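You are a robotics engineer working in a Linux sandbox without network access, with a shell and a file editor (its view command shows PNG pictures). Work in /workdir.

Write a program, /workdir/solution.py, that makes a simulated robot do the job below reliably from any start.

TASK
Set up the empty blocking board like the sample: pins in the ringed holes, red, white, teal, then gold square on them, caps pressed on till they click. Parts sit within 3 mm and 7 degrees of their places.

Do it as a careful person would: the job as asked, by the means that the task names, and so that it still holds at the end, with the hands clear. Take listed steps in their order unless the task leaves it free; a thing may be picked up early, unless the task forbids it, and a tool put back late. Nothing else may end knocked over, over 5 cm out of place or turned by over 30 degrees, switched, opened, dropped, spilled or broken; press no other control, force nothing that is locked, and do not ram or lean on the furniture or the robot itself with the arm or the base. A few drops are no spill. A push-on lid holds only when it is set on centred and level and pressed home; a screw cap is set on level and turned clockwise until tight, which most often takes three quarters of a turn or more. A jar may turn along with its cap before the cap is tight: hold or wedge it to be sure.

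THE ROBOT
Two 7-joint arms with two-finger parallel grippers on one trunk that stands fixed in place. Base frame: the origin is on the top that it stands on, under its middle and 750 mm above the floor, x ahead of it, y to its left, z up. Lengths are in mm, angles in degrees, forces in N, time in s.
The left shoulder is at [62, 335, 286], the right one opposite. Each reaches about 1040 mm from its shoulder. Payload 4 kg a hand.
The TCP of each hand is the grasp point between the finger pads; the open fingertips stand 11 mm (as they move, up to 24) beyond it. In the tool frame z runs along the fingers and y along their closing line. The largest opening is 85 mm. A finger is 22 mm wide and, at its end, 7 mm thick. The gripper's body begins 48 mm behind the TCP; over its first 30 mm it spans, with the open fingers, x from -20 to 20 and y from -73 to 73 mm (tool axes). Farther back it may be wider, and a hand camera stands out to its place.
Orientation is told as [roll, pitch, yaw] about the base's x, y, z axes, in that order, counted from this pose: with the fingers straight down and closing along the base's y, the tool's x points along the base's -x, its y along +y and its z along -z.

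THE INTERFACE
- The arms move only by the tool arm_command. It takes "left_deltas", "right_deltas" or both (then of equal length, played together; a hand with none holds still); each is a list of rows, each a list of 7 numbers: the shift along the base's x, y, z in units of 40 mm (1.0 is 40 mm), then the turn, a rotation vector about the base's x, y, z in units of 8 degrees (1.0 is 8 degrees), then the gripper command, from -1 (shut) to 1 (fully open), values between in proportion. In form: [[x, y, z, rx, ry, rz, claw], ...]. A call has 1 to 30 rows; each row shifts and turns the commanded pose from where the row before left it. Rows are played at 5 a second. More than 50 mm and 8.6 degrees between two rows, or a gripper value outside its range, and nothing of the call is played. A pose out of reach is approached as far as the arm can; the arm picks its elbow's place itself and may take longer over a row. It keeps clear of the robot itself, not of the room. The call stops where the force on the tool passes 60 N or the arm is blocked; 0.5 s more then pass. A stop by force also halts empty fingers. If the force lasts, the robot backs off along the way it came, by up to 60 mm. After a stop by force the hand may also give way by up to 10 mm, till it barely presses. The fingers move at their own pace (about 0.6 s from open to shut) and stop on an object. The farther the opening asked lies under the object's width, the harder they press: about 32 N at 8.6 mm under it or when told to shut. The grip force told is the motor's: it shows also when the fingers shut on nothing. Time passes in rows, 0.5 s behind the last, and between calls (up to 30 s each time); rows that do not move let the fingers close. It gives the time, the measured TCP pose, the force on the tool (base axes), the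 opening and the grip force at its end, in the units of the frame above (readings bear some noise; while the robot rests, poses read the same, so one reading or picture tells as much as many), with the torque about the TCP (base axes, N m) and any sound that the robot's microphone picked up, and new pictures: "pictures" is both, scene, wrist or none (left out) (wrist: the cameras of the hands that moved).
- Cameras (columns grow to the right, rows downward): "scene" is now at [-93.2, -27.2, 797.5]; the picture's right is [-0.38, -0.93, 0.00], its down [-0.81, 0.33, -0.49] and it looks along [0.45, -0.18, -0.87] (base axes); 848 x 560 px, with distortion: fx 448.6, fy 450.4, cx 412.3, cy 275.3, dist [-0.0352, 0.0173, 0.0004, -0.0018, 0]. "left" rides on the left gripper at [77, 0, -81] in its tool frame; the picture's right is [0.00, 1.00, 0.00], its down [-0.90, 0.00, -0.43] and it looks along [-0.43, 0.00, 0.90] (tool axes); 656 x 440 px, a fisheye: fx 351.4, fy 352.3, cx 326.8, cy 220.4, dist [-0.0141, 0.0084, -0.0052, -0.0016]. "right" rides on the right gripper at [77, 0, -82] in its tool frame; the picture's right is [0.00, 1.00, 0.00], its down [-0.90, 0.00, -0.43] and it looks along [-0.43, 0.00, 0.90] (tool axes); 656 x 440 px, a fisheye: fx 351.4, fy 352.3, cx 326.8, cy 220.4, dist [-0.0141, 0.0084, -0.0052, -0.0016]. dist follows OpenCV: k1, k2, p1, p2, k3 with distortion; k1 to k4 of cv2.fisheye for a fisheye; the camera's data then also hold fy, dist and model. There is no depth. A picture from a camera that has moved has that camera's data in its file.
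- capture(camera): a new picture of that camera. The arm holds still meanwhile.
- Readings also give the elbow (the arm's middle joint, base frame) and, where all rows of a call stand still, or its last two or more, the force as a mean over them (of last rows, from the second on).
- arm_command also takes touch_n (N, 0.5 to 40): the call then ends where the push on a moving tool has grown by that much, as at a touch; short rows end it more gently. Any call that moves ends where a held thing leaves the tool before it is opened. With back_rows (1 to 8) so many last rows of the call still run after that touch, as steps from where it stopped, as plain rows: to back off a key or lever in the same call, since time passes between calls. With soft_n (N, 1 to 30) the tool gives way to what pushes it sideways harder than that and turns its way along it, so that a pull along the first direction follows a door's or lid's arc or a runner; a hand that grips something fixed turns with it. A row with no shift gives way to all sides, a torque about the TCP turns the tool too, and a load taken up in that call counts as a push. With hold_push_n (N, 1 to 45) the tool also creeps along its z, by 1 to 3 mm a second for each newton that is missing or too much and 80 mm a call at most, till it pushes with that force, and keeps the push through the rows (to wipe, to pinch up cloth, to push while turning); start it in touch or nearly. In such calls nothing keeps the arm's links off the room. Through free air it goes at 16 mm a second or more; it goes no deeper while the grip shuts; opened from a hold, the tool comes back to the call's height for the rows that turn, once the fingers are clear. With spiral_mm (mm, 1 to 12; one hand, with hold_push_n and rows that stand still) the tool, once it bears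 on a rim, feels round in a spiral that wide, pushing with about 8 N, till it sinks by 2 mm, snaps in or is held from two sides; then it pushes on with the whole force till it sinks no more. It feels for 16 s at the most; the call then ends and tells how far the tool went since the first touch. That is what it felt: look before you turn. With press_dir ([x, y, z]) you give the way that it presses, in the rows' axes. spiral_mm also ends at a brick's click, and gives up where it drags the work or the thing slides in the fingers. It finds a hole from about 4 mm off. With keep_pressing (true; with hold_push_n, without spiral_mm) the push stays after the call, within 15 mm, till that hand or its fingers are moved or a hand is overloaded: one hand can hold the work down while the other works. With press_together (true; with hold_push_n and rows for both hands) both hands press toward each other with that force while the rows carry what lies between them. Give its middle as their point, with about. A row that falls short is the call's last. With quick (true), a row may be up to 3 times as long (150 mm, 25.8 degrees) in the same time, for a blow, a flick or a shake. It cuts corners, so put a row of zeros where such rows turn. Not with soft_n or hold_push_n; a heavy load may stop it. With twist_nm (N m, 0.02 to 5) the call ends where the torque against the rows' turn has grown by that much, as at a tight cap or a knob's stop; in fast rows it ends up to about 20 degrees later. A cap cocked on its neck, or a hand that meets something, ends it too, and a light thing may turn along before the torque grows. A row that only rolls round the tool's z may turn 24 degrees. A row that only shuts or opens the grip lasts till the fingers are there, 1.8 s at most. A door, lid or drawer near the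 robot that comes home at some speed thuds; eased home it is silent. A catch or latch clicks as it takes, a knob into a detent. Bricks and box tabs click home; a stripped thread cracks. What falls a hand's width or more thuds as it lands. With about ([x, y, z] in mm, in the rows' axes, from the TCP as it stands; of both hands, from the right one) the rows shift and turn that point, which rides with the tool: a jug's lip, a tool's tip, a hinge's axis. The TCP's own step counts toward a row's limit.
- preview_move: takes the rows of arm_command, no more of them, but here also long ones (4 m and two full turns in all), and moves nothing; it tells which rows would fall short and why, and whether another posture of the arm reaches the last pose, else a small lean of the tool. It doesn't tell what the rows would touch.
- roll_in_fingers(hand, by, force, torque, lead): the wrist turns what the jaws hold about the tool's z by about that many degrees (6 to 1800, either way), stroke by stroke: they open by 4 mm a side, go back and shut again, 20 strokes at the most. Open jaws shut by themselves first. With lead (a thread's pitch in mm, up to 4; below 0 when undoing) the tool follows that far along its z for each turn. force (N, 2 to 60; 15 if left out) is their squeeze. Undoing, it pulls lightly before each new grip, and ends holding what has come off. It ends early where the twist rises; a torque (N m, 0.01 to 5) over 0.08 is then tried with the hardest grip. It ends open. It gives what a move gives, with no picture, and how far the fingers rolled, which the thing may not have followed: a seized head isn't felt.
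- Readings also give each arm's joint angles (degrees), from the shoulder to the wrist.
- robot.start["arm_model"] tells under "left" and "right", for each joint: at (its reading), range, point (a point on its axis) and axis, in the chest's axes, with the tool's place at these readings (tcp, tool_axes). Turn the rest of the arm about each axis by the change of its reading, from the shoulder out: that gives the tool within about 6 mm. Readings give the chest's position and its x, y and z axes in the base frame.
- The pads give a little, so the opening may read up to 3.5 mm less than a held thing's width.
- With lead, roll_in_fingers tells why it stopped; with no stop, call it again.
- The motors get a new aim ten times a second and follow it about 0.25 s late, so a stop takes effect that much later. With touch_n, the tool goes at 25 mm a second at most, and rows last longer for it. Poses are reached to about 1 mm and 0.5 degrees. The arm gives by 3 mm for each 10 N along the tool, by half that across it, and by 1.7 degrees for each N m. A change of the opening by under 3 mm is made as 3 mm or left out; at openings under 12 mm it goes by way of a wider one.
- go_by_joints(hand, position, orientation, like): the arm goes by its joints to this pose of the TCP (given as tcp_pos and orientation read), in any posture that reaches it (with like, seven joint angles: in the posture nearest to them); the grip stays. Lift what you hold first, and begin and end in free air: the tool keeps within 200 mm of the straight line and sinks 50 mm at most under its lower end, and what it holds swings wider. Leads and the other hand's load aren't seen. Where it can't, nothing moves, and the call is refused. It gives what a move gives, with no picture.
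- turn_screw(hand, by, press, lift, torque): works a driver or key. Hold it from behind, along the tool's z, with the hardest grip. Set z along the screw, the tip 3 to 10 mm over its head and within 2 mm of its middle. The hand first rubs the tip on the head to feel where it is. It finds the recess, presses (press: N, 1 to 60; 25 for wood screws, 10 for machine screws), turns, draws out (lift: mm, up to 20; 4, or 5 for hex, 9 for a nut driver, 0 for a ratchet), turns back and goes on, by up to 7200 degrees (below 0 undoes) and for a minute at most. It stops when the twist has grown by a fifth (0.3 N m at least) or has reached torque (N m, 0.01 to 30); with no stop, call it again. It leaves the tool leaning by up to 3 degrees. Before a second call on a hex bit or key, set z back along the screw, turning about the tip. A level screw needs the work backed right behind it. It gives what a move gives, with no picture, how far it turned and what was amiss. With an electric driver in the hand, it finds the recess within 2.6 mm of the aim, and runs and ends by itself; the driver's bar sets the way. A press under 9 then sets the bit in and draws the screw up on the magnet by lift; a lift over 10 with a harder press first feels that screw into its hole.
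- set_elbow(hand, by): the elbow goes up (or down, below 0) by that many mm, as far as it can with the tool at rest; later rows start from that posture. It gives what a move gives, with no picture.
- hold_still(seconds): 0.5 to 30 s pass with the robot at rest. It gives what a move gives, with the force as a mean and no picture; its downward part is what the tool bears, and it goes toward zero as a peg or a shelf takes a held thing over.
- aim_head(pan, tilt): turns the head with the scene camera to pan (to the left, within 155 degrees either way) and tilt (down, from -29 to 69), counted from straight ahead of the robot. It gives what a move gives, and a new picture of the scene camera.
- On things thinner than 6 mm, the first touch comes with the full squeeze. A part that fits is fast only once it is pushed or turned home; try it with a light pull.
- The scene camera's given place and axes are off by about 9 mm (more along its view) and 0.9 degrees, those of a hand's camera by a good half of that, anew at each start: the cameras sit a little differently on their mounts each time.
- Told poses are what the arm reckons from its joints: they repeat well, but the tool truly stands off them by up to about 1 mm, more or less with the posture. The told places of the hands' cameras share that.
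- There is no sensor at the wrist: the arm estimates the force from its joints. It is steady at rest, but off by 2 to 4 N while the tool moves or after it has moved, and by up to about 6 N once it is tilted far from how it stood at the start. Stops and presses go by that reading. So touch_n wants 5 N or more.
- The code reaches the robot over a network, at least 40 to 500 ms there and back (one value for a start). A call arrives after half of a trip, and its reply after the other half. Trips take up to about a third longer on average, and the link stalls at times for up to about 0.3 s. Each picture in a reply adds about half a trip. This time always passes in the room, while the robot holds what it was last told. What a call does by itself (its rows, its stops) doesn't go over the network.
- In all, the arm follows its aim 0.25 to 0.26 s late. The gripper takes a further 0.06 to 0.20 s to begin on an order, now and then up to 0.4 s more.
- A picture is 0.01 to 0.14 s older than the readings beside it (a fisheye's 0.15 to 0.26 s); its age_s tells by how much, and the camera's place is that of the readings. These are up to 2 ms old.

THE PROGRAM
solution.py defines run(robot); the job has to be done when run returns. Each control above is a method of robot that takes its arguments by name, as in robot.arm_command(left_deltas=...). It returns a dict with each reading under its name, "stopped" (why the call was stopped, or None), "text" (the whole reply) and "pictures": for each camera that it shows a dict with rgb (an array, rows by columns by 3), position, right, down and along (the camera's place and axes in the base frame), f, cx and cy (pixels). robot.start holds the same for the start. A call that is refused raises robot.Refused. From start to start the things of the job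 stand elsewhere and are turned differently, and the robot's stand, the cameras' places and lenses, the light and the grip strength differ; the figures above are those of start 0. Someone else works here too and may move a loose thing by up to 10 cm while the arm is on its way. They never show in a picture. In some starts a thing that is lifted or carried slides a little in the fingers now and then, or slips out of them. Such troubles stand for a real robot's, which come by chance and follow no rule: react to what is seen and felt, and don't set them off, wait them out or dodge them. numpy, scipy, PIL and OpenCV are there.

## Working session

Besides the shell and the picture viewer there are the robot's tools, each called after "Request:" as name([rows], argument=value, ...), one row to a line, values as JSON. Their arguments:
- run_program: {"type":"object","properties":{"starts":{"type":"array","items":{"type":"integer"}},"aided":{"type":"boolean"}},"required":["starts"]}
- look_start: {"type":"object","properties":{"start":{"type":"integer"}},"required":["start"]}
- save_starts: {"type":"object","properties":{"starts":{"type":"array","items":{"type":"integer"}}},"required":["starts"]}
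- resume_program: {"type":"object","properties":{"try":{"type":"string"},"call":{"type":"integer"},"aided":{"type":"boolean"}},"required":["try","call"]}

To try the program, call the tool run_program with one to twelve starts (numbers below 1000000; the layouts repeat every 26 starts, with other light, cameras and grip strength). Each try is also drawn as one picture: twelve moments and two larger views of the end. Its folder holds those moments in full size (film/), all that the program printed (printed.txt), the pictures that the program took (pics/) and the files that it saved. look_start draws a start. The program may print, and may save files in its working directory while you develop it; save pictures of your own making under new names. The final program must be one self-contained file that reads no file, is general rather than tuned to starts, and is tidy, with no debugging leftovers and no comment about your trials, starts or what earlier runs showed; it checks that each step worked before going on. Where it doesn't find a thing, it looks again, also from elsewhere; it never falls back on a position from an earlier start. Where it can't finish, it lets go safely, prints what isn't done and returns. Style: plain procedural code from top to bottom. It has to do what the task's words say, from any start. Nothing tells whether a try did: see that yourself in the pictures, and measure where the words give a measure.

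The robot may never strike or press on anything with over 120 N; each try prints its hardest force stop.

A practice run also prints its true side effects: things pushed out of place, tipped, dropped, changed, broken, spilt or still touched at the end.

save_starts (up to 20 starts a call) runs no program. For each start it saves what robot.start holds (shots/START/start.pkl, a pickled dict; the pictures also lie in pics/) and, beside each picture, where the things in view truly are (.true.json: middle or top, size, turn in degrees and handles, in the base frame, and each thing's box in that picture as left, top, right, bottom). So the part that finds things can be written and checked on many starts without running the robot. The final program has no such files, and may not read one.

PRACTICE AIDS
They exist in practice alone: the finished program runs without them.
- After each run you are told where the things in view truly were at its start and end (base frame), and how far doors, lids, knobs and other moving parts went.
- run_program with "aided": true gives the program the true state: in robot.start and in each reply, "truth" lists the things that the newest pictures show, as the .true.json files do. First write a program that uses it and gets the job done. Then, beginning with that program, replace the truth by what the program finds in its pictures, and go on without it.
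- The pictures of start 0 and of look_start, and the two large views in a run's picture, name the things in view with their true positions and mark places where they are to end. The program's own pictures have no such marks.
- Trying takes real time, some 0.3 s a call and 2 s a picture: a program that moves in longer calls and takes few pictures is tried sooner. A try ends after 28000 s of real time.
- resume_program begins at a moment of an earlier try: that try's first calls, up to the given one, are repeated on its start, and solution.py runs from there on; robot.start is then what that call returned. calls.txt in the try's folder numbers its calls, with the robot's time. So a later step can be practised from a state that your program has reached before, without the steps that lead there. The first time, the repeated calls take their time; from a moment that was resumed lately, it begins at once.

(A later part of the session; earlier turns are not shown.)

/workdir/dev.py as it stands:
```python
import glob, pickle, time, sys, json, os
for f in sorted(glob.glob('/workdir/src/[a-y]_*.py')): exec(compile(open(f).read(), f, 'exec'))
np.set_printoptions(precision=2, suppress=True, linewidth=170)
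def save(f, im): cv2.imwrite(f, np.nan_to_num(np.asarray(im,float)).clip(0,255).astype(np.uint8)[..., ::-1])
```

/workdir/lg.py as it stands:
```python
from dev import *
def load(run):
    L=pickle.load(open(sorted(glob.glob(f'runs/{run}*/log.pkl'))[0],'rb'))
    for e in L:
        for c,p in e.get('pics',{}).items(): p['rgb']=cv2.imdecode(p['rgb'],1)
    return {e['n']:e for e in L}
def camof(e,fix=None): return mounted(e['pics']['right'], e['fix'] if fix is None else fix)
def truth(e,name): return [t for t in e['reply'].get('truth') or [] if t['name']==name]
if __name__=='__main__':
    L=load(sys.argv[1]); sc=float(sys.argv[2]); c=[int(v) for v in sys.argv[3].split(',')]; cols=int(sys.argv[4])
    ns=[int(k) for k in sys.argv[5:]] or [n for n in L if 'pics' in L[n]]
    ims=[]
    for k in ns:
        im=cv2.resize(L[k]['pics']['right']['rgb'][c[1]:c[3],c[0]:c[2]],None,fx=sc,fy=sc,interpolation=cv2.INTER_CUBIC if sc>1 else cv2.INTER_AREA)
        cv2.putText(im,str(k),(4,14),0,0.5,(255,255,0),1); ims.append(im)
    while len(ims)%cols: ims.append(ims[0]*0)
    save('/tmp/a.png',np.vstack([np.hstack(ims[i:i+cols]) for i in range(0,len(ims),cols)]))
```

Request:
run_program(starts=[3,1], aided=true)

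```text
start 3: the program ran to its end; ended at 669 s after 430 calls; force stops 0; side effects: block rack is still touched; picture: runs/012_start3/film.png
truly, at the start (base frame, mm): blocking board middle [385.0, -194.0, 11.0], turned -42.0 degrees; blocking pin middle [541.0, -97.0, 36.0], turned 61.0 degrees; blocking pin middle [563.0, -58.0, 36.0], turned 61.0 degrees; blocking pin middle [585.0, -19.0, 36.0], turned 61.0 degrees; blocking pin middle [607.0, 20.0, 36.0], turned 61.0 degrees; granny square middle [192.0, -369.0, 19.0], turned 59.0 degrees; granny square middle [315.0, -337.0, 19.0], turned 59.0 degrees; granny square middle [269.0, -415.0, 19.0], turned 59.0 degrees; granny square middle [238.0, -291.0, 19.0], turned 59.0 degrees; pin cap middle [414.0, 80.0, 7.0], turned -179.0 degrees; pin cap middle [709.0, 74.0, 7.0], turned 86.0 degrees; pin cap middle [284.0, -32.0, 7.0], turned 40.0 degrees; pin cap middle [418.0, -93.0, 7.0], turned -55.0 degrees; rubber stamp middle [382.0, 28.0, 39.0], turned 45.0 degrees; pin rack middle [574.0, -39.0, 10.0], turned 61.0 degrees; kitchen scale tare button middle [559.0, 197.0, 19.0], slid to -0.0 (shut 0.0, open 2.0)
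truly, at the end (base frame, mm): blocking board middle [384.0, -195.0, 11.0], turned -42.0 degrees; blocking pin middle [358.0, -197.0, 38.0], turned 61.0 degrees; blocking pin middle [383.0, -168.0, 38.0], turned 59.0 degrees; blocking pin middle [386.0, -222.0, 38.0], turned 61.0 degrees; blocking pin middle [411.0, -193.0, 38.0], turned 60.0 degrees; granny square middle [384.0, -195.0, 25.0], turned 49.0 degrees; granny square middle [383.0, -195.0, 31.0], turned 138.0 degrees; granny square middle [384.0, -195.0, 37.0], turned 139.0 degrees; granny square middle [384.0, -195.0, 43.0], turned 139.0 degrees; pin cap middle [599.0, -87.0, 7.0], turned -27.0 degrees; pin cap middle [709.0, 74.0, 7.0], turned 86.0 degrees; pin cap middle [572.0, -43.0, 27.0], turned 49.0 degrees; pin cap middle [411.0, -193.0, 70.0], turned 102.0 degrees; pin rack middle [571.0, -43.0, 10.0], turned 61.0 degrees; rubber stamp middle [382.0, 28.0, 39.0], turned 45.0 degrees; kitchen scale tare button middle [559.0, 197.0, 19.0], slid to -0.0 (shut 0.0, open 2.0)
truly, parts that move: kitchen scale tare button slides from 0 (shut) to 2 (open) mm: -0 at the start, -0 to -0 on the way, -0 at the end; zero key slides from 0 (shut) to 2 (open) mm: -0 at the start, -0 to -0 on the way, -0 at the end; count key slides from 0 (shut) to 2 (open) mm: -0 at the start, -0 to -0 on the way, -0 at the end; press lever turns from 0 (shut) to 65 (open) degrees: -0 at the start, -0 to -0 on the way, -0 at the end
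t_cap_on_pin/take_cap t 646.8 [565.0, -15.8, 61.6] [0.0, 14.9, 99.8] F [-1.2, -0.6, -0.1] w 23.2 0.1 J [51, 59, 28, 62, -11, 68, -110]   
  #416 capture fit_cap_on_pin/take_cap/look
cap [570.17 -43.09  27.  ] [570.34 -43.25 139.28   0.02] [0.13, 0.13, 0.63, 0.63, 1.23, 1.26]
  #417 take_cap/grasp_cap/travel t 653.8 [561.9, -38.0, 114.2] [0.0, -44.9, -40.3] F [-0.2, -0.2, -0.9] w 23.2 0.1 J [51, 50, -2, 84, 55, 62, 53]   
  #418 take_cap/grasp_cap/travel t 655.4 [562.8, -37.6, 65.5] [-0.2, -44.9, -40.4] F [-1.7, -1.0, 0.1] w 23.2 0.2 J [52, 56, -1, 84, 56, 59, 49]   
  #419 capture take_cap/grasp_cap/look
Trying again: the cap no longer lies there.
  #420 rise t 656.8 [562.4, -38.0, 114.4] [-0.1, -44.8, -40.5] F [0.6, -0.1, -1.3] w 23.2 0.0 J [51, 51, -2, 84, 54, 63, 54]   
  #422 find_cap/look_at/travel t 661.5 [561.3, -104.7, 115.1] [0.0, 28.0, -155.1] F [-1.2, 0.0, -1.9] w 23.2 0.0 J [24, 32, 1, 113, -6, 8, 7]   
  #423 capture find_cap/look_at/look
  #425 find_cap/look_at/travel t 664.1 [608.2, -82.1, 114.8] [0.0, -0.1, -155.2] F [-1.3, -0.1, -0.5] w 23.2 0.0 J [27, 49, 7, 66, -6, 65, 4]   
  #426 capture find_cap/look_at/look
cap [596.58 -87.38   6.03] [596.43 -87.9  244.23   0.52] [0.34, 0.64, 1.3, 1.31, 1.44, 1.54]
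  #428 lay_on_rack/grasp_cap/travel t 667.4 [596.2, -87.2, 45.7] [0.1, 0.1, -115.8] F [-2.2, -1.5, 0.2] w 23.2 0.1 J [23, 53, -3, 74, 3, 54, 38]   
  #429 capture lay_on_rack/grasp_cap/look
  #430 lay_on_rack/grasp_cap/feel t 669.0 [596.3, -87.3, 38.2] [0.0, 0.0, -115.8] F [-1.7, -2.4, -0.1] w 23.2 0.1 J [22, 54, -3, 74, 3, 53, 38] stopped in row 4 (right hand): the force on the tool changed by as much as was asked; the   
Traceback (most recent call last):
  File "solution.py", line 1284, in inner
    job(Logged(robot))
    ~~~^^^^^^^^^^^^^^^
  File "solution.py", line 1248, in run
    persist(fit_cap_on_pin, corner)
    ~~~~~~~^^^^^^^^^^^^^^^^^^^^^^^^
  File "solution.py", line 1227, in persist
    return step(*details)
  File "solution.py", line 1165, in fit_cap_on_pin
    take_cap()
    ~~~~~~~~^^
  File "solution.py", line 1148, in take_cap
    middle = lay_on_rack(middle, yaw)
  File "solution.py", line 1119, in lay_on_rack
    grasp_cap(pick, middle)
    ~~~~~~~~~^^^^^^^^^^^^^^
  File "solution.py", line 1094, in grasp_cap
    raise Missed('the fingers met something beside the cap')
<run_path>.Missed: the fingers met something beside the cap
real 1094 fix [-0.33  2.5   9.6  -0.4  -0.13 -0.21] board [ 382.69 -196.07   22.68  -41.69]

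start 1: the program ran to its end; ended at 354 s after 228 calls; force stops 0; side effects: block cap is still touched; picture: runs/012_start1/film.png
truly, at the start (base frame, mm): blocking board middle [401.0, -162.0, 11.0], turned 23.0 degrees; blocking pin middle [506.0, -68.0, 36.0], turned 31.0 degrees; blocking pin middle [545.0, -45.0, 36.0], turned 31.0 degrees; blocking pin middle [583.0, -22.0, 36.0], turned 31.0 degrees; blocking pin middle [622.0, 2.0, 36.0], turned 31.0 degrees; granny square middle [232.0, -386.0, 19.0], turned 60.0 degrees; granny square middle [355.0, -354.0, 19.0], turned 60.0 degrees; granny square middle [310.0, -432.0, 19.0], turned 60.0 degrees; granny square middle [278.0, -309.0, 19.0], turned 60.0 degrees; pin cap middle [447.0, -299.0, 7.0], turned 66.0 degrees; pin cap middle [436.0, -17.0, 7.0], turned -99.0 degrees; pin cap middle [672.0, 66.0, 7.0], turned -5.0 degrees; pin cap middle [702.0, -29.0, 7.0], turned -80.0 degrees; drying stand middle [294.0, -370.0, 8.0], turned 60.0 degrees; pin rack middle [564.0, -33.0, 10.0], turned 31.0 degrees; kitchen scale tare button middle [559.0, 197.0, 19.0], slid to -0.0 (shut 0.0, open 2.0)
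truly, at the end (base frame, mm): blocking board middle [401.0, -162.0, 11.0], turned 23.0 degrees; blocking pin middle [376.0, -151.0, 38.0], turned 32.0 degrees; blocking pin middle [411.0, -137.0, 38.0], turned 32.0 degrees; blocking pin middle [391.0, -186.0, 38.0], turned 31.0 degrees; blocking pin middle [426.0, -172.0, 38.0], turned 31.0 degrees; granny square middle [402.0, -162.0, 25.0], turned 22.0 degrees; granny square middle [401.0, -162.0, 31.0], turned 22.0 degrees; granny square middle [401.0, -161.0, 37.0], turned 23.0 degrees; granny square middle [402.0, -162.0, 43.0], turned 113.0 degrees; pin cap middle [602.0, -32.0, 27.0], turned -167.0 degrees; pin cap middle [565.0, -33.0, 27.0], turned -169.0 degrees; pin cap middle [672.0, 66.0, 7.0], turned -5.0 degrees; pin cap middle [564.0, -33.0, 91.0], turned 3.0 degrees; pin rack middle [564.0, -33.0, 10.0], turned 31.0 degrees; rubber stamp middle [382.0, 28.0, 39.0], turned 45.0 degrees; kitchen scale tare button middle [559.0, 197.0, 19.0], slid to -0.0 (shut 0.0, open 2.0)
truly, parts that move: kitchen scale tare button slides from 0 (shut) to 2 (open) mm: -0 at the start, -0 to -0 on the way, -0 at the end; press lever turns from 0 (shut) to 65 (open) degrees: -0 at the start, -0 to -0 on the way, -0 at the end; zero key slides from 0 (shut) to 2 (open) mm: -0 at the start, -0 to -0 on the way, -0 at the end; count key slides from 0 (shut) to 2 (open) mm: -0 at the start, -0 to -0 on the way, -0 at the end
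_on_rack/grasp_cap/look
  #224 lay_on_rack/grasp_cap/feel t 347.9 [700.6, -30.2, 25.3] [0.1, 0.2, -81.4] F [-1.4, 0.2, 1.5] w 23.2 0.0 J [21, 74, -17, 31, 17, 76, 69]   
  #225 lay_on_rack/grasp_cap/grip t 349.1 [700.3, -30.3, 26.2] [0.2, 0.2, -81.4] F [-1.3, 0.1, 1.1] w 12.4 15.4 J [21, 74, -17, 31, 17, 76, 69]   
  #226 take_cap/lay_on_rack/grasp_cap t 350.1 [700.9, -30.3, 42.5] [0.2, 0.3, -81.4] F [-1.7, -0.5, -1.1] w 12.4 15.5 J [21, 73, -17, 30, 16, 78, 69]   
  #227 lay_on_rack/put_on_rack/travel t 353.1 [566.4, -33.2, 68.1] [0.5, 0.3, -94.1] F [-0.5, -1.8, 14.9] w 12.0 13.4 J [22, 52, -15, 73, 14, 56, 46]   
Trying again: the arm fell short.
  #228 rise t 354.2 [563.4, -34.0, 108.8] [-0.1, 0.1, -94.0] F [-0.3, -0.6, -1.3] w 12.4 13.8 J [22, 49, -16, 71, 14, 62, 46]   
Traceback (most recent call last):
  File "solution.py", line 1227, in persist
    return step(*details)
  File "solution.py", line 1165, in fit_cap_on_pin
    take_cap()
    ~~~~~~~~^^
  File "solution.py", line 1148, in take_cap
    middle = lay_on_rack(middle, yaw)
  File "solution.py", line 1121, in lay_on_rack
    return put_on_rack()
  File "solution.py", line 1128, in put_on_rack
    travel(*raised(end, 12))
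    ~~~~~~^^^^^^^^^^^^^^^^^^
  File "solution.py", line 608, in travel
    path(route(S['aim'], (place, attitude)), rest=rest)
    ~~~~^^^^^^^^^^^^^^^^^^^^^^^^^^^^^^^^^^^^^^^^^^^^^^^
  File "solution.py", line 562, in path
    raise Missed('the arm fell short')
<run_path>.Missed: the arm fell short

During handling of the above exception, another exception occurred:

Traceback (most recent call last):
  File "solution.py", line 1284, in inner
    job(Logged(robot))
    ~~~^^^^^^^^^^^^^^^
  File "solution.py", line 1248, in run
    persist(fit_cap_on_pin, corner)
    ~~~~~~~^^^^^^^^^^^^^^^^^^^^^^^^
  File "solution.py", line 1232, in persist
    rise()
    ~~~~^^
  File "solution.py", line 595, in rise
    move([place[0], place[1], max(place[2], clear_height())], pace=pace)
    ~~~~^^^^^^^^^^^^^^^^^^^^^^^^^^^^^^^^^^^^^^^^^^^^^^^^^^^^^^^^^^^^^^^^
  File "solution.py", line 568, in move
    path([(np.array(place, float), S['aim'][1] if attitude is None else attitude)], **options)
    ~~~~^^^^^^^^^^^^^^^^^^^^^^^^^^^^^^^^^^^^^^^^^^^^^^^^^^^^^^^^^^^^^^^^^^^^^^^^^^^^^^^^^^^^^^
  File "solution.py", line 562, in path
    raise Missed('the arm fell short')
<run_path>.Missed: the arm fell short
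real 584 fix [-1.23  3.02  0.39  0.62  0.22 -0.25] board [ 400.05 -162.92   22.34   22.62]
```

```bash
cd /workdir; ls -la --time-style=full-iso runs/012_start*/printed.txt; cat > pr.sh <<'EOF'
#!/bin/bash
# pr.sh run : compact print
sed -E 's/ J \[[^]]*\]//; s/stopped in row ([0-9]+) \(right hand\): the force on the tool changed.*the  ?/TOUCH /; s/, /,/g' /workdir/runs/$1*/printed.txt | cut -c1-200
EOF
chmod +x pr.sh; ./pr.sh 012_start3 | grep -v "look_at\|capture\|rise" | head -150
```

```text
-rw-r--r-- 1 agent agent 26325 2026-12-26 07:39:00.623324296 +0000 runs/012_start1/printed.txt
-rw-r--r-- 1 agent agent 48893 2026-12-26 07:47:27.575324296 +0000 runs/012_start3/printed.txt
  #1 park_other_arm t 2.3 [431.1,-330.2,255.5] [-0.1,0.0,0.0] F [-0.1,0.0,0.0] w 85.2 0.0   
  #2 take_posture t 10.6 [459.4,-230.3,279.7] [-0.1,-0.2,-179.9] F [-1.5,-0.5,-1.3] w 85.2 0.1   
  #9 calibrate/travel t 17.9 [345.4,-119.8,109.8] [0.2,5.1,-156.5] F [-1.4,-1.1,-2.3] w 85.2 0.1   
  #11 calibrate/travel t 21.6 [385.3,-227.2,104.8] [-0.1,25.1,-91.5] F [-1.5,-0.9,-0.5] w 85.2 0.2   
  #13 calibrate/travel t 24.3 [393.8,-124.0,180.2] [0.2,-11.9,-96.5] F [-0.9,-1.5,-1.3] w 85.2 0.0   
  #15 calibrate/travel t 27.6 [370.4,-201.7,209.9] [-0.1,20.1,-156.4] F [0.1,-0.8,-1.4] w 85.2 0.0   
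  #17 calibrate/travel t 30.1 [413.1,-275.5,110.1] [0.2,4.9,-156.6] F [-0.3,-1.5,-1.3] w 85.2 0.0   
  #19 calibrate/travel t 34.4 [350.2,-157.6,105.1] [0.1,38.2,133.6] F [0.4,-0.7,1.5] w 85.2 0.0   
  #21 calibrate/travel t 37.8 [397.6,-207.6,105.3] [-0.2,-15.2,133.5] F [-2.3,-0.4,-1.7] w 85.2 0.2   
calibration [-0.33  2.5   9.6  -0.4  -0.13 -0.21] [ 383.06 -194.83   22.33  -41.81] 0.44710744790954404 7
rack 0.9740598797798157 [572.02 -39.36  20.    60.56] 0.9069767441860465
  #26 set_pin/take_pin/travel t 45.2 [538.4,-98.5,97.4] [0.2,0.0,150.5] F [-2.2,0.3,-1.6] w 30.4 0.0   
  #27 set_pin/take_pin/feel t 46.9 [539.2,-98.2,70.5] [0.2,0.0,150.5] F [-2.7,0.2,0.0] w 30.4 0.1   
  #28 set_pin/take_pin/grip t 48.1 [539.3,-98.0,70.5] [0.1,0.0,150.5] F [-2.1,0.9,0.1] w 6.0 25.9   
  #29 set_pin/take_pin t 49.3 [538.6,-98.3,94.0] [0.2,0.0,150.5] F [-1.4,-0.6,-2.4] w 6.0 26.5   
  #30 set_pin/travel t 52.1 [361.5,-182.6,148.5] [0.0,0.0,151.1] F [-1.3,-0.8,-1.3] w 6.0 26.6   
  #32 set_pin t 54.4 [356.6,-196.4,95.4] [0.0,0.0,151.1] F [-0.7,0.0,-0.6] w 6.0 26.0   
  #33 set_pin/feel t 57.3 [356.9,-196.4,72.1] [0.1,0.0,151.1] F [-1.0,-0.8,-0.6] w 6.0 26.2 TOUCH 
  #34 set_pin/grip t 58.4 [356.9,-196.4,72.1] [0.1,0.0,151.1] F [-0.9,-0.4,-1.0] w 19.9 0.2   
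rack 0.973900318145752 [571.54 -40.63  20.    60.45] 0.9767441860465116
  #39 set_pin/take_pin/travel t 65.6 [560.2,-60.4,97.9] [0.1,-0.1,150.5] F [0.2,0.7,0.3] w 30.0 0.1   
  #40 set_pin/take_pin/feel t 67.3 [560.4,-60.4,69.7] [0.2,-0.1,150.5] F [-0.9,-0.1,-0.7] w 30.0 0.0   
  #41 set_pin/take_pin/grip t 68.5 [560.4,-60.4,69.7] [0.2,-0.1,150.5] F [-1.2,-0.2,-0.7] w 6.0 26.1   
  #42 set_pin/take_pin t 69.8 [560.6,-59.7,94.2] [0.1,-0.1,150.5] F [-1.5,-0.8,-2.4] w 6.0 26.4   
  #43 set_pin/travel t 72.8 [361.4,-182.8,147.7] [-0.1,-0.1,149.9] F [-1.5,0.5,-1.6] w 6.0 26.4   
  #45 set_pin t 75.2 [381.4,-168.7,94.2] [-0.1,-0.1,150.0] F [-0.1,-0.9,-1.0] w 6.0 26.3   
  #46 set_pin/feel t 78.2 [381.7,-168.4,71.7] [-0.1,-0.1,150.0] F [-1.0,1.3,0.7] w 6.0 26.3 TOUCH 
  #47 set_pin/grip t 79.3 [381.7,-168.5,71.6] [-0.1,-0.1,149.9] F [-1.3,1.0,0.3] w 19.9 0.0   
rack 0.9480505585670471 [570.9  -41.62  20.    60.59] 0.9767441860465116
  #52 set_pin/take_pin/travel t 85.8 [581.9,-22.3,97.9] [0.1,0.1,150.5] F [-0.8,-0.7,-0.5] w 30.0 0.1   
  #53 set_pin/take_pin/feel t 87.5 [582.3,-22.3,70.0] [0.1,0.1,150.5] F [-1.3,-1.3,-0.7] w 30.0 0.2   
  #54 set_pin/take_pin/grip t 88.7 [582.3,-22.4,69.5] [0.1,0.1,150.5] F [-1.1,-1.3,-1.0] w 6.0 25.5   
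  #55 set_pin/take_pin t 89.9 [582.4,-21.9,94.9] [0.0,0.1,150.5] F [-0.7,0.5,-2.4] w 6.0 26.0   
  #56 set_pin/travel t 93.1 [361.9,-183.9,147.5] [-0.1,0.1,151.0] F [-0.5,-0.6,-0.8] w 6.0 25.9   
  #58 set_pin t 95.8 [384.4,-222.5,93.4] [-0.1,0.1,151.0] F [-0.9,-0.8,-3.0] w 6.0 26.2   
  #59 set_pin/feel t 98.7 [384.8,-222.7,71.8] [-0.2,0.1,151.0] F [-1.2,0.0,-1.3] w 6.0 26.0 TOUCH 
  #60 set_pin/grip t 99.7 [384.5,-222.9,71.7] [-0.1,0.1,151.0] F [-1.5,-0.5,-1.7] w 19.9 0.0   
rack 0.9677795767784119 [570.17 -43.09  20.    60.6 ] 0.9069767441860465
  #65 set_pin/take_pin/travel t 106.7 [603.1,14.8,98.0] [0.0,-0.1,150.6] F [-1.6,0.7,-1.8] w 30.0 0.1   
  #66 set_pin/take_pin/feel t 108.4 [603.3,16.2,69.8] [0.0,-0.1,150.6] F [-1.0,0.9,-0.4] w 30.0 0.1   
  #67 set_pin/take_pin/grip t 109.6 [603.3,16.4,69.8] [0.0,-0.1,150.6] F [-0.7,1.2,-0.4] w 6.0 26.2   
  #68 set_pin/take_pin t 110.8 [602.7,15.9,94.0] [0.1,-0.1,150.6] F [-1.4,0.0,-3.0] w 6.0 26.0   
  #69 set_pin/travel t 114.2 [361.0,-182.9,147.7] [0.2,0.1,151.1] F [-1.3,-0.5,-1.6] w 6.0 26.3   
  #71 set_pin t 116.9 [409.2,-193.0,94.2] [0.1,0.0,151.1] F [-1.7,-0.1,-1.3] w 6.0 26.7   
  #72 set_pin/feel t 120.0 [409.2,-193.0,71.9] [0.2,0.1,151.1] F [-0.3,0.1,-0.3] w 6.0 26.8 TOUCH 
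  #73 set_pin/grip t 121.2 [409.1,-193.0,71.8] [0.2,0.0,151.1] F [-0.5,0.2,-0.7] w 19.9 0.1   
  #81 preview take_square/best_plan/reachable right hand would fall short: row 2,3,4,5,6,7,8,11,12,13,14,15,16,17 (row 2: joint 3,4 at its end (1 is at the shoulder); short by 3.0 mm and 26.0 degrees;
  #83 lay_square/take_square/travel t 138.0 [192.0,-370.9,61.7] [-0.2,27.7,-30.7] F [-1.6,0.5,-2.6] w 68.4 0.1   
  #85 lay_square/take_square/feel t 139.8 [191.9,-370.8,39.9] [-0.2,27.7,-30.7] F [-1.7,2.3,-1.5] w 68.4 0.0   
  #86 lay_square/take_square/grip t 141.5 [191.9,-370.8,39.9] [-0.2,27.7,-30.7] F [-1.8,2.4,-1.4] w 56.4 27.8   
  #87 lay_square/take_square t 142.5 [192.5,-370.7,59.8] [-0.2,27.7,-30.7] F [-1.4,0.7,-2.9] w 56.4 28.2   
  #88 lay_square/travel t 145.7 [439.6,-246.9,110.3] [0.0,28.0,-41.5] F [-0.5,0.3,-2.8] w 56.4 28.1   
in hand [-0.07 -1.51  0.55  1.  ] 0.5266522908269844
  #90 lay_square t 148.1 [384.3,-197.9,98.2] [0.0,28.0,-41.5] F [-1.3,-0.4,0.0] w 56.4 27.8   
  #91 lay_square/feel t 149.9 [384.3,-198.0,85.8] [0.0,28.1,-41.5] F [-1.2,-1.2,-0.9] w 56.4 27.8   
  #92 lay_square/feel t 152.6 [384.4,-197.3,46.3] [0.0,28.1,-41.5] F [-2.7,0.4,-1.4] w 56.4 27.9 TOUCH 
  #93 lay_square/grip t 153.6 [383.8,-198.4,46.2] [0.0,28.1,-41.5] F [-2.3,0.2,-2.2] w 66.0 0.1   
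  #108 lay_square/take_square/travel t 185.2 [313.4,-336.9,61.6] [-0.1,20.0,59.3] F [-2.0,-0.9,-0.1] w 69.1 0.1   
  #110 lay_square/take_square/feel t 187.0 [314.0,-337.5,38.8] [-0.1,20.0,59.4] F [-0.3,0.3,-0.8] w 68.8 0.1   
  #111 lay_square/take_square/grip t 188.4 [314.3,-337.3,40.1] [0.0,20.0,59.4] F [-0.4,0.4,-1.7] w 55.9 27.2   
  #112 lay_square/take_square t 189.4 [314.2,-337.1,60.1] [-0.1,19.9,59.3] F [-0.4,0.8,-2.7] w 55.9 27.5   
  #113 lay_square/travel t 193.3 [332.9,-152.7,110.5] [-0.2,19.9,138.4] F [-0.7,0.6,-0.9] w 55.9 27.4   
in hand [-1.4   0.35  1.02 -0.15] 0.5345342953861809
  #115 lay_square t 195.6 [382.7,-195.9,98.8] [0.2,20.0,138.4] F [-1.6,-0.1,-0.9] w 55.9 27.8   
  #116 lay_square/feel t 197.4 [382.9,-195.0,86.1] [0.3,20.0,138.5] F [-0.9,-0.2,-0.2] w 55.9 28.1   
  #117 lay_square/feel t 199.8 [382.8,-195.5,52.1] [0.4,20.0,138.5] F [-0.6,0.1,0.4] w 55.9 27.8 TOUCH  
  #118 lay_square/grip t 201.1 [382.8,-195.5,52.0] [0.4,20.0,138.5] F [-0.3,0.4,-0.7] w 66.0 0.1   
  #124 lay_square/take_square/travel t 208.4 [268.8,-412.9,61.1] [-0.2,28.0,59.2] F [-0.9,1.6,0.1] w 68.8 0.0   
  #126 lay_square/take_square/feel t 210.1 [268.8,-413.2,39.7] [-0.2,28.1,59.2] F [-1.1,1.3,0.1] w 68.8 0.0   
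  #127 lay_square/take_square/grip t 211.6 [268.8,-413.1,39.8] [-0.2,28.0,59.2] F [-1.0,1.3,0.2] w 55.9 27.4   
  #128 lay_square/take_square t 212.6 [268.5,-412.7,60.4] [-0.2,28.0,59.2] F [-2.2,1.4,-2.1] w 55.9 27.6   
  #129 lay_square/travel t 216.4 [326.3,-145.9,109.9] [0.2,28.1,138.3] F [0.0,2.2,0.0] w 55.9 27.7   
in hand [-1.1   0.43  0.03  0.41] 0.5800363750569628
  #131 lay_square t 218.8 [382.1,-194.7,99.1] [0.2,28.1,138.3] F [-0.2,0.7,-0.5] w 55.9 27.2   
  #132 lay_square/feel t 220.6 [382.1,-194.9,86.0] [0.2,28.1,138.3] F [0.6,0.7,-0.2] w 55.9 27.7   
  #133 lay_square/feel t 222.8 [381.9,-195.2,57.8] [0.2,28.1,138.3] F [-0.7,0.9,0.3] w 55.9 27.7 TOUCH  
  #134 lay_square/grip t 223.8 [382.3,-194.5,57.5] [0.2,28.1,138.3] F [-0.5,0.6,-0.6] w 66.0 0.0   
  #140 lay_square/take_square/travel t 231.2 [237.3,-291.5,61.2] [0.1,20.0,58.8] F [-2.0,1.4,-1.3] w 68.8 0.1   
  #142 lay_square/take_square/feel t 233.0 [237.6,-291.1,38.8] [0.2,20.1,58.8] F [-1.5,0.0,0.5] w 68.8 0.0   
  #143 lay_square/take_square/grip t 234.5 [237.7,-291.0,39.0] [-0.2,20.0,58.6] F [-0.8,0.3,-0.3] w 56.4 27.6   
  #144 lay_square/take_square t 235.5 [237.3,-291.3,59.3] [-0.2,19.9,58.6] F [-0.9,0.7,-2.2] w 56.4 27.7   
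  #145 lay_square/travel t 239.3 [333.6,-151.3,108.6] [-0.4,20.1,138.1] F [-2.0,1.1,-0.3] w 56.4 27.9   
in hand [-1.65  0.5   1.14  1.08] 0.5530257329123163
  #147 lay_square t 241.6 [381.8,-194.7,97.9] [-0.1,20.0,138.2] F [-1.3,-0.1,-1.4] w 56.4 27.3   
  #148 lay_square/feel t 243.4 [382.2,-194.2,85.1] [-0.1,20.0,138.2] F [-0.5,0.2,-1.0] w 56.4 27.6   
  #149 lay_square/feel t 245.3 [381.7,-194.3,63.6] [-0.1,20.0,138.2] F [-0.8,0.0,1.6] w 56.4 28.5 TOUCH  
  #150 lay_square/grip t 246.3 [381.6,-194.4,63.5] [-0.1,20.0,138.2] F [-0.6,0.0,-0.3] w 66.0 0.1   
cap [416.31 -93.53   7.04] [416.66 -94.08 305.37   0.32] [0.31,0.65,1.4,1.45,1.48,1.56]
  #162 lay_on_rack/grasp_cap/travel t 260.0 [416.5,-93.1,45.9] [0.0,-0.3,125.5] F [-2.2,0.1,-0.8] w 22.8 0.0   
  #164 lay_on_rack/grasp_cap/feel t 261.8 [416.5,-93.2,25.8] [0.0,-0.3,125.5] F [-1.2,0.2,-0.1] w 22.8 0.0   
  #165 lay_on_rack/grasp_cap/grip t 262.9 [416.4,-93.3,25.8] [0.0,-0.3,125.5] F [-1.1,0.2,-0.1] w 12.8 7.6   
  #166 take_cap/lay_on_rack/grasp_cap t 263.9 [416.2,-93.6,42.1] [0.0,-0.3,125.5] F [-2.3,-1.1,-2.5] w 12.8 8.6   
  #167 lay_on_rack/put_on_rack/travel t 266.9 [570.8,-42.4,57.7] [0.1,-0.3,85.0] F [-1.2,0.4,-1.0] w 12.8 8.2   
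rack score 0.6640256643295288 [-2.5 -2.5  0.  -0.6]
  #169 lay_on_rack/put_on_rack/feel t 269.8 [570.7,-42.2,45.0] [0.1,-0.3,85.0] F [-0.6,-0.1,1.3] w 12.8 7.9 TOUCH  
  #170 lay_on_rack/put_on_rack/grip t 270.9 [570.7,-42.2,44.9] [0.1,-0.3,85.0] F [-0.6,-0.2,0.7] w 23.6 0.2   
  #171 take_cap/lay_on_rack/put_on_rack t 272.0 [571.4,-42.2,67.2] [0.1,-0.3,85.0] F [-1.3,0.2,-3.0] w 23.6 0.1   
  #172 fit_cap_on_pin/take_cap t 274.0 [565.5,-15.0,61.9] [0.0,15.0,99.6] F [-0.7,-0.9,-1.2] w 23.6 0.1   
cap [570.17 -43.09  27.  ] [570.65 -42.74 265.79  -0.04] [0.17,0.17,0.57,0.57,1.33,1.33]
  #174 take_cap/grasp_cap/travel t 278.0 [570.7,-52.2,65.6] [-0.2,-44.9,86.2] F [-0.7,-2.8,-1.1] w 23.6 0.1   
Trying again: the cap no longer lies there.
cap [412.49  76.04   2.54] [412.43  77.99 182.34   0.35] [0.33,0.7,1.38,1.39,1.48,1.54]
  #184 lay_on_rack/grasp_cap/travel t 290.6 [413.8,78.7,45.9] [0.0,0.1,-177.7] F [-0.4,0.2,-0.1] w 23.6 0.1   
  #186 lay_on_rack/grasp_cap/feel t 292.4 [413.8,78.4,25.6] [0.0,0.0,-177.7] F [-2.3,0.7,0.6] w 23.2 0.0   
  #187 lay_on_rack/grasp_cap/grip t 293.5 [413.8,78.4,25.9] [0.0,0.1,-177.7] F [-2.3,0.7,0.7] w 12.8 8.6   
  #188 take_cap/lay_on_rack/grasp_cap t 294.4 [413.6,78.5,42.0] [0.0,0.1,-177.7] F [-2.0,1.0,-1.7] w 12.8 8.3   
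  #189 lay_on_rack/put_on_rack/travel t 298.9 [569.8,-41.7,58.0] [-0.2,0.1,-80.3] F [-1.3,0.0,-1.8] w 12.8 7.9   
rack score 0.7029914855957031 [ 0.   5.   0.  -0.6]
  #191 lay_on_rack/put_on_rack/feel t 300.8 [571.2,-41.5,57.6] [-0.2,0.1,-80.3] F [-1.5,0.6,-0.6] w 12.8 8.3 TOUCH  
  #192 lay_on_rack/put_on_rack/grip t 302.0 [569.6,-42.1,57.6] [-0.2,0.1,-80.3] F [-0.6,0.6,-1.5] w 23.2 0.1   
  #193 take_cap/lay_on_rack/put_on_rack t 303.0 [569.5,-41.7,79.7] [-0.2,0.1,-80.4] F [-1.3,1.4,-1.3] w 23.2 0.0   
  #194 fit_cap_on_pin/take_cap t 309.0 [565.7,-16.9,61.9] [0.2,15.2,100.3] F [-1.4,0.7,-0.1] w 23.2 0.0   
cap [570.17 -43.09  27.  ] [570.84 -42.29 266.61  -0.02] [0.16,0.16,0.58,0.58,1.34,1.36]
  #196 take_cap/grasp_cap/travel t 312.9 [569.8,-52.7,66.1] [0.2,-44.8,86.7] F [-2.1,-2.9,-1.2] w 23.2 0.1   
Trying again: the cap no longer lies there.
cap [283.9  -35.52   8.41] [283.4  -33.73  42.     0.39] [0.44,0.44,0.69,0.69,1.53,1.57]
  #206 lay_on_rack/grasp_cap/travel t 325.0 [284.2,-36.0,47.5] [-5.2,-0.1,-138.1] F [-1.1,0.2,-1.9] w 23.2 0.1   
  #208 lay_on_rack/grasp_cap/feel t 326.8 [284.1,-35.1,27.5] [-5.2,-0.1,-138.1] F [-1.5,-1.5,-0.9] w 23.2 0.1   
  #209 lay_on_rack/grasp_cap/grip t 327.8 [284.1,-35.0,27.4] [-5.2,-0.1,-138.1] F [-1.4,-1.5,-0.9] w 12.8 7.9   
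  #210 take_cap/lay_on_rack/grasp_cap t 328.8 [284.0,-35.2,43.8] [-5.2,-0.1,-138.1] F [-0.5,-0.3,-2.6] w 12.8 8.6   
  #211 lay_on_rack/put_on_rack/travel t 333.7 [570.7,-42.7,59.2] [0.0,0.1,115.0] F [-0.9,-0.3,-1.0] w 12.8 8.2   
rack score 0.7780433297157288 [ 0.  -2.5  0.  -0.6]
  #213 lay_on_rack/put_on_rack/feel t 335.7 [572.0,-42.5,58.8] [0.0,0.1,115.0] F [-1.7,-0.1,-0.1] w 12.8 8.9 TOUCH  
  #214 lay_on_rack/put_on_rack/grip t 336.7 [571.2,-42.5,58.2] [0.0,0.1,115.0] F [-1.1,-0.2,-1.0] w 23.2 0.1   
  #215 take_cap/lay_on_rack/put_on_rack t 337.7 [571.2,-43.1,80.5] [-0.1,0.1,115.0] F [-1.1,-0.1,-2.7] w 23.2 0.1   
  #216 fit_cap_on_pin/take_cap t 339.7 [565.9,-15.3,61.4] [0.0,15.0,99.7] F [-1.9,0.6,-0.7] w 23.2 0.0   
cap [570.17 -43.09  27.  ] [570.37 -41.44 290.04   1.05] [0.46,0.46,0.8,1.26,1.34,1.39]
  #219 lay_on_rack/grasp_cap/travel t 346.9 [570.3,-44.6,67.7] [-0.2,19.8,-69.9] F [-1.4,-2.3,-1.3] w 23.2 0.1   
  #220 lay_on_rack/grasp_cap/travel t 347.7 [570.5,-44.6,68.0] [-0.1,19.8,-69.9] F [-1.4,-2.3,-1.3] w 23.2 0.1   
  #222 lay_on_rack/grasp_cap/feel t 349.3 [571.5,-43.8,48.7] [-0.1,19.8,-69.9] F [-1.4,-2.1,1.4] w 23.2 0.0   
  #223 lay_on_rack/grasp_cap/grip t 350.3 [571.3,-44.1,47.9] [-0.2,19.8,-69.9] F [-1.9,-2.1,0.4] w 13.2 7.5   
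  #224 take_cap/lay_on_rack/grasp_cap t 351.3 [571.2,-43.2,63.8] [0.1,20.0,-69.8] F [-1.7,-1.4,-2.4] w 13.2 8.2   
  #225 lay_on_rack/put_on_rack/travel t 353.5 [571.2,-45.8,59.5] [-0.1,20.2,-65.3] F [-1.6,-0.7,-0.2] w 13.2 8.1   
rack score 0.6233032941818237 [ 0.   2.5  0.  -0.6]
  #227 lay_on_rack/put_on_rack/feel t 356.3 [571.9,-46.0,47.6] [-0.1,20.2,-65.3] F [-1.5,-2.4,0.8] w 13.2 8.1 TOUCH  
  #228 lay_on_rack/put_on_rack/grip t 357.3 [571.9,-46.0,47.5] [-0.1,20.2,-65.3] F [-1.3,-2.2,0.2] w 22.8 0.2   
  #229 take_cap/lay_on_rack/put_on_rack t 358.3 [571.7,-46.0,70.1] [0.0,20.2,-65.3] F [-1.0,-2.1,-2.2] w 22.8 0.0   
  #230 fit_cap_on_pin/take_cap t 364.5 [566.8,-14.9,61.5] [-0.1,15.2,99.8] F [-0.3,-0.3,-0.2] w 22.8 0.1   
cap [570.17 -43.09  27.  ] [564.16 -44.67 260.07  -0.72] [0.72,0.72,1.18,1.3,1.34,1.75]
  #233 lay_on_rack/grasp_cap/travel t 371.3 [568.6,-43.7,68.7] [-9.9,-0.4,-99.5] F [-2.0,-0.6,-2.4] w 22.8 0.2   
  #235 lay_on_rack/grasp_cap/feel t 373.1 [571.0,-43.8,51.5] [-10.0,-0.1,-99.6] F [-0.4,0.4,1.4] w 22.8 0.0   
  #236 lay_on_rack/grasp_cap/grip t 374.3 [568.7,-43.3,51.8] [-10.2,0.0,-99.6] F [-3.1,-0.1,4.2] w 12.0 4.6   
  #237 take_cap/lay_on_rack/grasp_cap t 375.6 [568.6,-44.8,64.6] [-10.0,0.0,-99.7] F [-1.2,0.3,-3.2] w 12.0 5.1   
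  #238 lay_on_rack/put_on_rack/travel t 378.8 [570.1,-41.2,63.8] [-0.1,-0.1,-64.9] F [-0.3,0.0,-1.0] w 12.0 4.9   
rack score 0.8250595927238464 [-2.5  2.5  0.  -0.6]
  #240 lay_on_rack/put_on_rack/feel t 381.2 [569.4,-41.5,52.1] [-0.1,-0.1,-64.9] F [-1.7,-0.7,2.2] w 12.0 5.5   
  #241 lay_on_rack/put_on_rack/grip t 382.2 [569.4,-41.5,49.7] [-0.1,-0.1,-64.9] F [-0.7,0.1,-1.3] w 23.6 0.1   
  #242 take_cap/lay_on_rack/put_on_rack t 383.2 [569.3,-41.7,72.1] [0.0,-0.1,-64.9] F [-0.2,0.1,-3.2] w 23.6 0.1   
  #243 fit_cap_on_pin/take_cap t 389.4 [563.9,-15.5,61.7] [0.0,15.0,99.8] F [0.9,1.0,-1.9] w 23.6 0.1   
cap [570.17 -43.09  27.  ] [572.62 -41.29 293.59  -0.08] [0.19,0.58,1.48,1.49,1.53,1.53]
```

```bash
cd /workdir && ./pr.sh 012_start1 | grep -v "look_at\|capture\|rise" | awk '/^cap/{f=1} f||/Trying|calibration|in hand|rack 0|preview/' | head -70; ./pr.sh 012_start3 | sed -n '/#74 /,/#108 /p'; python3 lg.py 012_start3 0.6 0,0,656,440 4 78 80 84 89 96 98 157 159 161 163 168 173 175 179 182 197
```

```text
calibration [-1.23  3.02  0.39  0.62  0.22 -0.25] [ 400.07 -163.1    22.14   22.61] 0.51952014776868 7
rack 0.9567089676856995 [563.31 -34.12  20.    31.11] 0.9069767441860465
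rack 0.9593194723129272 [562.98 -34.22  20.    31.19] 1.0057803468208093
rack 0.9520934224128723 [563.33 -34.13  20.    31.05] 1.0057803468208093
rack 0.951685905456543 [563.06 -34.34  20.    31.06] 1.0057803468208093
in hand [ 0.9  -1.36  0.35 -0.92] 0.6015399740728984
in hand [-0.15 -0.6   1.86 -1.9 ] 0.33726628906667666
in hand [-0.79  0.16  0.16  0.61] 0.4871370922871141
in hand [0.65 0.3  2.11 1.69] 0.6294245752103579
cap [434.11 -18.51   5.88] [434.31 -19.42 261.06   0.5 ] [0.23,0.23,0.64,0.64,1.38,1.43]
  #160 lay_on_rack/grasp_cap/travel t 262.6 [436.2,-18.6,47.6] [-4.9,0.0,-98.8] F [-0.4,0.0,0.8] w 22.3 0.0   
  #162 lay_on_rack/grasp_cap/feel t 264.4 [436.3,-19.1,27.2] [-4.9,0.0,-98.8] F [-0.9,0.4,0.9] w 22.3 0.1   
  #163 lay_on_rack/grasp_cap/grip t 265.4 [436.3,-19.1,27.2] [-4.9,0.0,-98.8] F [-0.5,0.3,-0.2] w 12.9 13.1   
  #164 take_cap/lay_on_rack/grasp_cap t 266.4 [436.3,-18.7,44.0] [-4.9,0.0,-98.8] F [-1.4,-0.3,-1.6] w 12.9 12.6   
  #165 lay_on_rack/put_on_rack/travel t 269.2 [563.0,-32.7,59.7] [0.1,0.0,-79.1] F [-1.6,1.9,0.5] w 12.4 12.7   
rack score 0.7902096509933472 [-2.5   2.5   0.    0.94]
  #167 lay_on_rack/put_on_rack/feel t 271.9 [563.2,-34.0,45.6] [0.1,0.0,-79.1] F [-0.6,1.0,2.2] w 12.4 12.7 TOUCH  
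  #168 lay_on_rack/put_on_rack/grip t 272.9 [563.2,-34.0,45.5] [0.1,0.0,-79.1] F [-0.8,1.0,1.6] w 22.8 0.1   
  #169 take_cap/lay_on_rack/put_on_rack t 273.9 [563.1,-33.6,67.6] [0.1,0.1,-79.1] F [-0.2,0.0,-1.0] w 22.8 0.1   
  #170 fit_cap_on_pin/take_cap t 279.9 [558.4,-6.8,62.3] [0.2,15.1,101.3] F [-1.9,1.8,0.1] w 22.8 0.1   
cap [563.06 -34.34  27.  ] [564.6  -34.27 280.51  -0.32] [0.19,0.19,0.58,0.58,1.33,1.36]
  #172 take_cap/grasp_cap/travel t 283.9 [566.4,-43.3,65.7] [-0.2,-45.0,100.7] F [-0.6,0.9,0.1] w 22.8 0.1   
Trying again: the cap no longer lies there.
cap [ 444.94 -299.86    8.49] [ 445.15 -299.45   67.28    0.54] [0.33,0.33,0.66,1.4,1.45,1.47]
  #182 lay_on_rack/grasp_cap/travel t 296.6 [444.2,-300.5,45.6] [-0.1,0.0,-112.8] F [-1.1,1.1,0.5] w 22.8 0.0   
  #184 lay_on_rack/grasp_cap/feel t 298.2 [444.8,-300.8,24.9] [-0.1,0.0,-112.8] F [-1.5,1.0,2.3] w 22.8 0.1   
  #185 lay_on_rack/grasp_cap/grip t 299.2 [444.7,-300.7,26.1] [-0.1,0.0,-112.8] F [-1.8,1.2,4.0] w 13.1 13.3   
  #186 take_cap/lay_on_rack/grasp_cap t 300.2 [445.2,-300.2,41.7] [-0.1,0.0,-112.8] F [-1.2,1.2,-1.6] w 12.9 12.6   
  #187 lay_on_rack/put_on_rack/travel t 306.6 [563.5,-34.6,58.4] [-0.1,-0.1,71.3] F [-0.8,0.6,1.4] w 12.9 12.4   
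rack score 0.6940488815307617 [ 0.   -2.5   0.   -3.06]
  #189 lay_on_rack/put_on_rack/feel t 308.6 [564.0,-34.5,58.3] [-0.1,-0.1,71.3] F [-1.3,0.5,1.5] w 12.9 12.7 TOUCH  
  #190 lay_on_rack/put_on_rack/grip t 309.8 [563.9,-34.5,58.1] [-0.1,-0.1,71.3] F [-0.9,0.8,0.2] w 23.2 0.0   
  #191 take_cap/lay_on_rack/put_on_rack t 310.8 [563.8,-34.4,80.4] [-0.2,-0.2,71.3] F [-0.5,0.6,-2.0] w 23.2 0.1   
  #192 fit_cap_on_pin/take_cap t 313.1 [557.8,-6.9,62.1] [0.0,15.0,101.0] F [-0.8,0.3,2.0] w 23.2 0.1   
cap [563.06 -34.34  27.  ] [564.91 -33.08 261.36   0.67] [0.53,0.53,0.75,0.75,1.41,1.47]
  #194 take_cap/grasp_cap/travel t 317.2 [563.0,-43.5,65.6] [0.2,-44.9,81.1] F [-1.2,0.4,-0.1] w 23.2 0.1   
Trying again: the cap no longer lies there.
cap [564.27 -34.77  34.05] [564.67 -33.96  63.31   0.66] [1.01,1.02,1.03,1.07,1.07,1.13]
cap [564.7  -34.53  34.83] [564.49 -35.26 249.99   0.73] [1.03,1.03,1.03,1.03,1.04,1.07]
cap [699.99 -30.7    4.59] [700.43 -31.12 278.63   0.29] [0.32,0.32,0.71,0.71,1.25,1.26]
  #222 lay_on_rack/grasp_cap/travel t 346.1 [701.0,-30.3,45.5] [0.1,0.2,-81.4] F [-1.3,0.0,-0.2] w 23.2 0.1   
  #224 lay_on_rack/grasp_cap/feel t 347.9 [700.6,-30.2,25.3] [0.1,0.2,-81.4] F [-1.4,0.2,1.5] w 23.2 0.0   
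  #225 lay_on_rack/grasp_cap/grip t 349.1 [700.3,-30.3,26.2] [0.2,0.2,-81.4] F [-1.3,0.1,1.1] w 12.4 15.4   
  #226 take_cap/lay_on_rack/grasp_cap t 350.1 [700.9,-30.3,42.5] [0.2,0.3,-81.4] F [-1.7,-0.5,-1.1] w 12.4 15.5   
  #227 lay_on_rack/put_on_rack/travel t 353.1 [566.4,-33.2,68.1] [0.5,0.3,-94.1] F [-0.5,-1.8,14.9] w 12.0 13.4   
Trying again: the arm fell short.
Traceback (most recent call last):
  File "solution.py",line 1227,in persist
    return step(*details)
  File "solution.py",line 1165,in fit_cap_on_pin
    take_cap()
    ~~~~~~~~^^
  File "solution.py",line 1148,in take_cap
    middle = lay_on_rack(middle,yaw)
  File "solution.py",line 1121,in lay_on_rack
    return put_on_rack()
  File "solution.py",line 1128,in put_on_rack
    travel(*raised(end,12))
    ~~~~~~^^^^^^^^^^^^^^^^^^
  File "solution.py",line 608,in travel
    path(route(S['aim'],(place,attitude)),rest=rest)
    ~~~~^^^^^^^^^^^^^^^^^^^^^^^^^^^^^^^^^^^^^^^^^^^^^^^
  File "solution.py",line 562,in path
    raise Missed('the arm fell short')
<run_path>.Missed: the arm fell short

During handling of the above exception,another exception occurred:

Traceback (most recent call last):
  File "solution.py",line 1284,in inner
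  #74 set_pin/rise t 122.4 [409.4,-193.5,114.9] [0.1,0.1,151.1] F [-1.9,1.1,-2.9] w 19.9 0.1   
in hand [-0.07 -1.51  0.55  1.  ] 0.5266522908269844
  #90 lay_square t 148.1 [384.3,-197.9,98.2] [0.0,28.0,-41.5] F [-1.3,-0.4,0.0] w 56.4 27.8   
  #91 lay_square/feel t 149.9 [384.3,-198.0,85.8] [0.0,28.1,-41.5] F [-1.2,-1.2,-0.9] w 56.4 27.8   
  #92 lay_square/feel t 152.6 [384.4,-197.3,46.3] [0.0,28.1,-41.5] F [-2.7,0.4,-1.4] w 56.4 27.9 TOUCH 
  #93 lay_square/grip t 153.6 [383.8,-198.4,46.2] [0.0,28.1,-41.5] F [-2.3,0.2,-2.2] w 66.0 0.1   
  #94 lay_square/rise t 155.0 [384.7,-198.5,115.0] [0.1,28.0,-41.5] F [-0.3,-2.4,-4.3] w 66.0 0.1   
  #96 lookouts/look_at/travel t 159.7 [392.6,-191.9,279.3] [-0.1,20.2,-169.8] F [-2.1,0.4,-3.6] w 68.8 0.1   
  #97 capture lookouts/look_at/look
  #99 lookouts/look_at/travel t 166.6 [534.4,-24.7,279.3] [0.0,19.9,-145.1] F [-1.3,-2.3,-2.9] w 68.8 0.1   
  #100 capture lookouts/look_at/look
  #102 lookouts/look_at/travel t 174.3 [284.9,-344.7,280.0] [-0.1,20.0,130.0] F [-1.0,1.2,-2.1] w 68.8 0.1   
  #103 capture lookouts/look_at/look
  #105 find_square/look_at/travel t 181.9 [311.1,-314.1,114.4] [0.2,19.8,99.9] F [-1.8,1.6,0.2] w 69.1 0.0   
  #106 capture find_square/look_at/look
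  #108 lay_square/take_square/travel t 185.2 [313.4,-336.9,61.6] [-0.1,20.0,59.3] F [-2.0,-0.9,-0.1] w 69.1 0.1   Traceback (most recent call last):
  File "/workdir/lg.py", line 14, in <module>
    im=cv2.resize(L[k]['pics']['right']['rgb'][c[1]:c[3],c[0]:c[2]],None,fx=sc,fy=sc,interpolation=cv2.INTER_CUBIC if sc>1 else cv2.INTER_AREA)
                  ~~~~^^^^^^^^
KeyError: 'pics'
```

```bash
cd /workdir && python3 lg.py 012_start3 0.6 0,0,656,440 4 77 80 84 89 97 103 114 130 154 157 160 163 168 173 175 197
```

```text
(no output)
```

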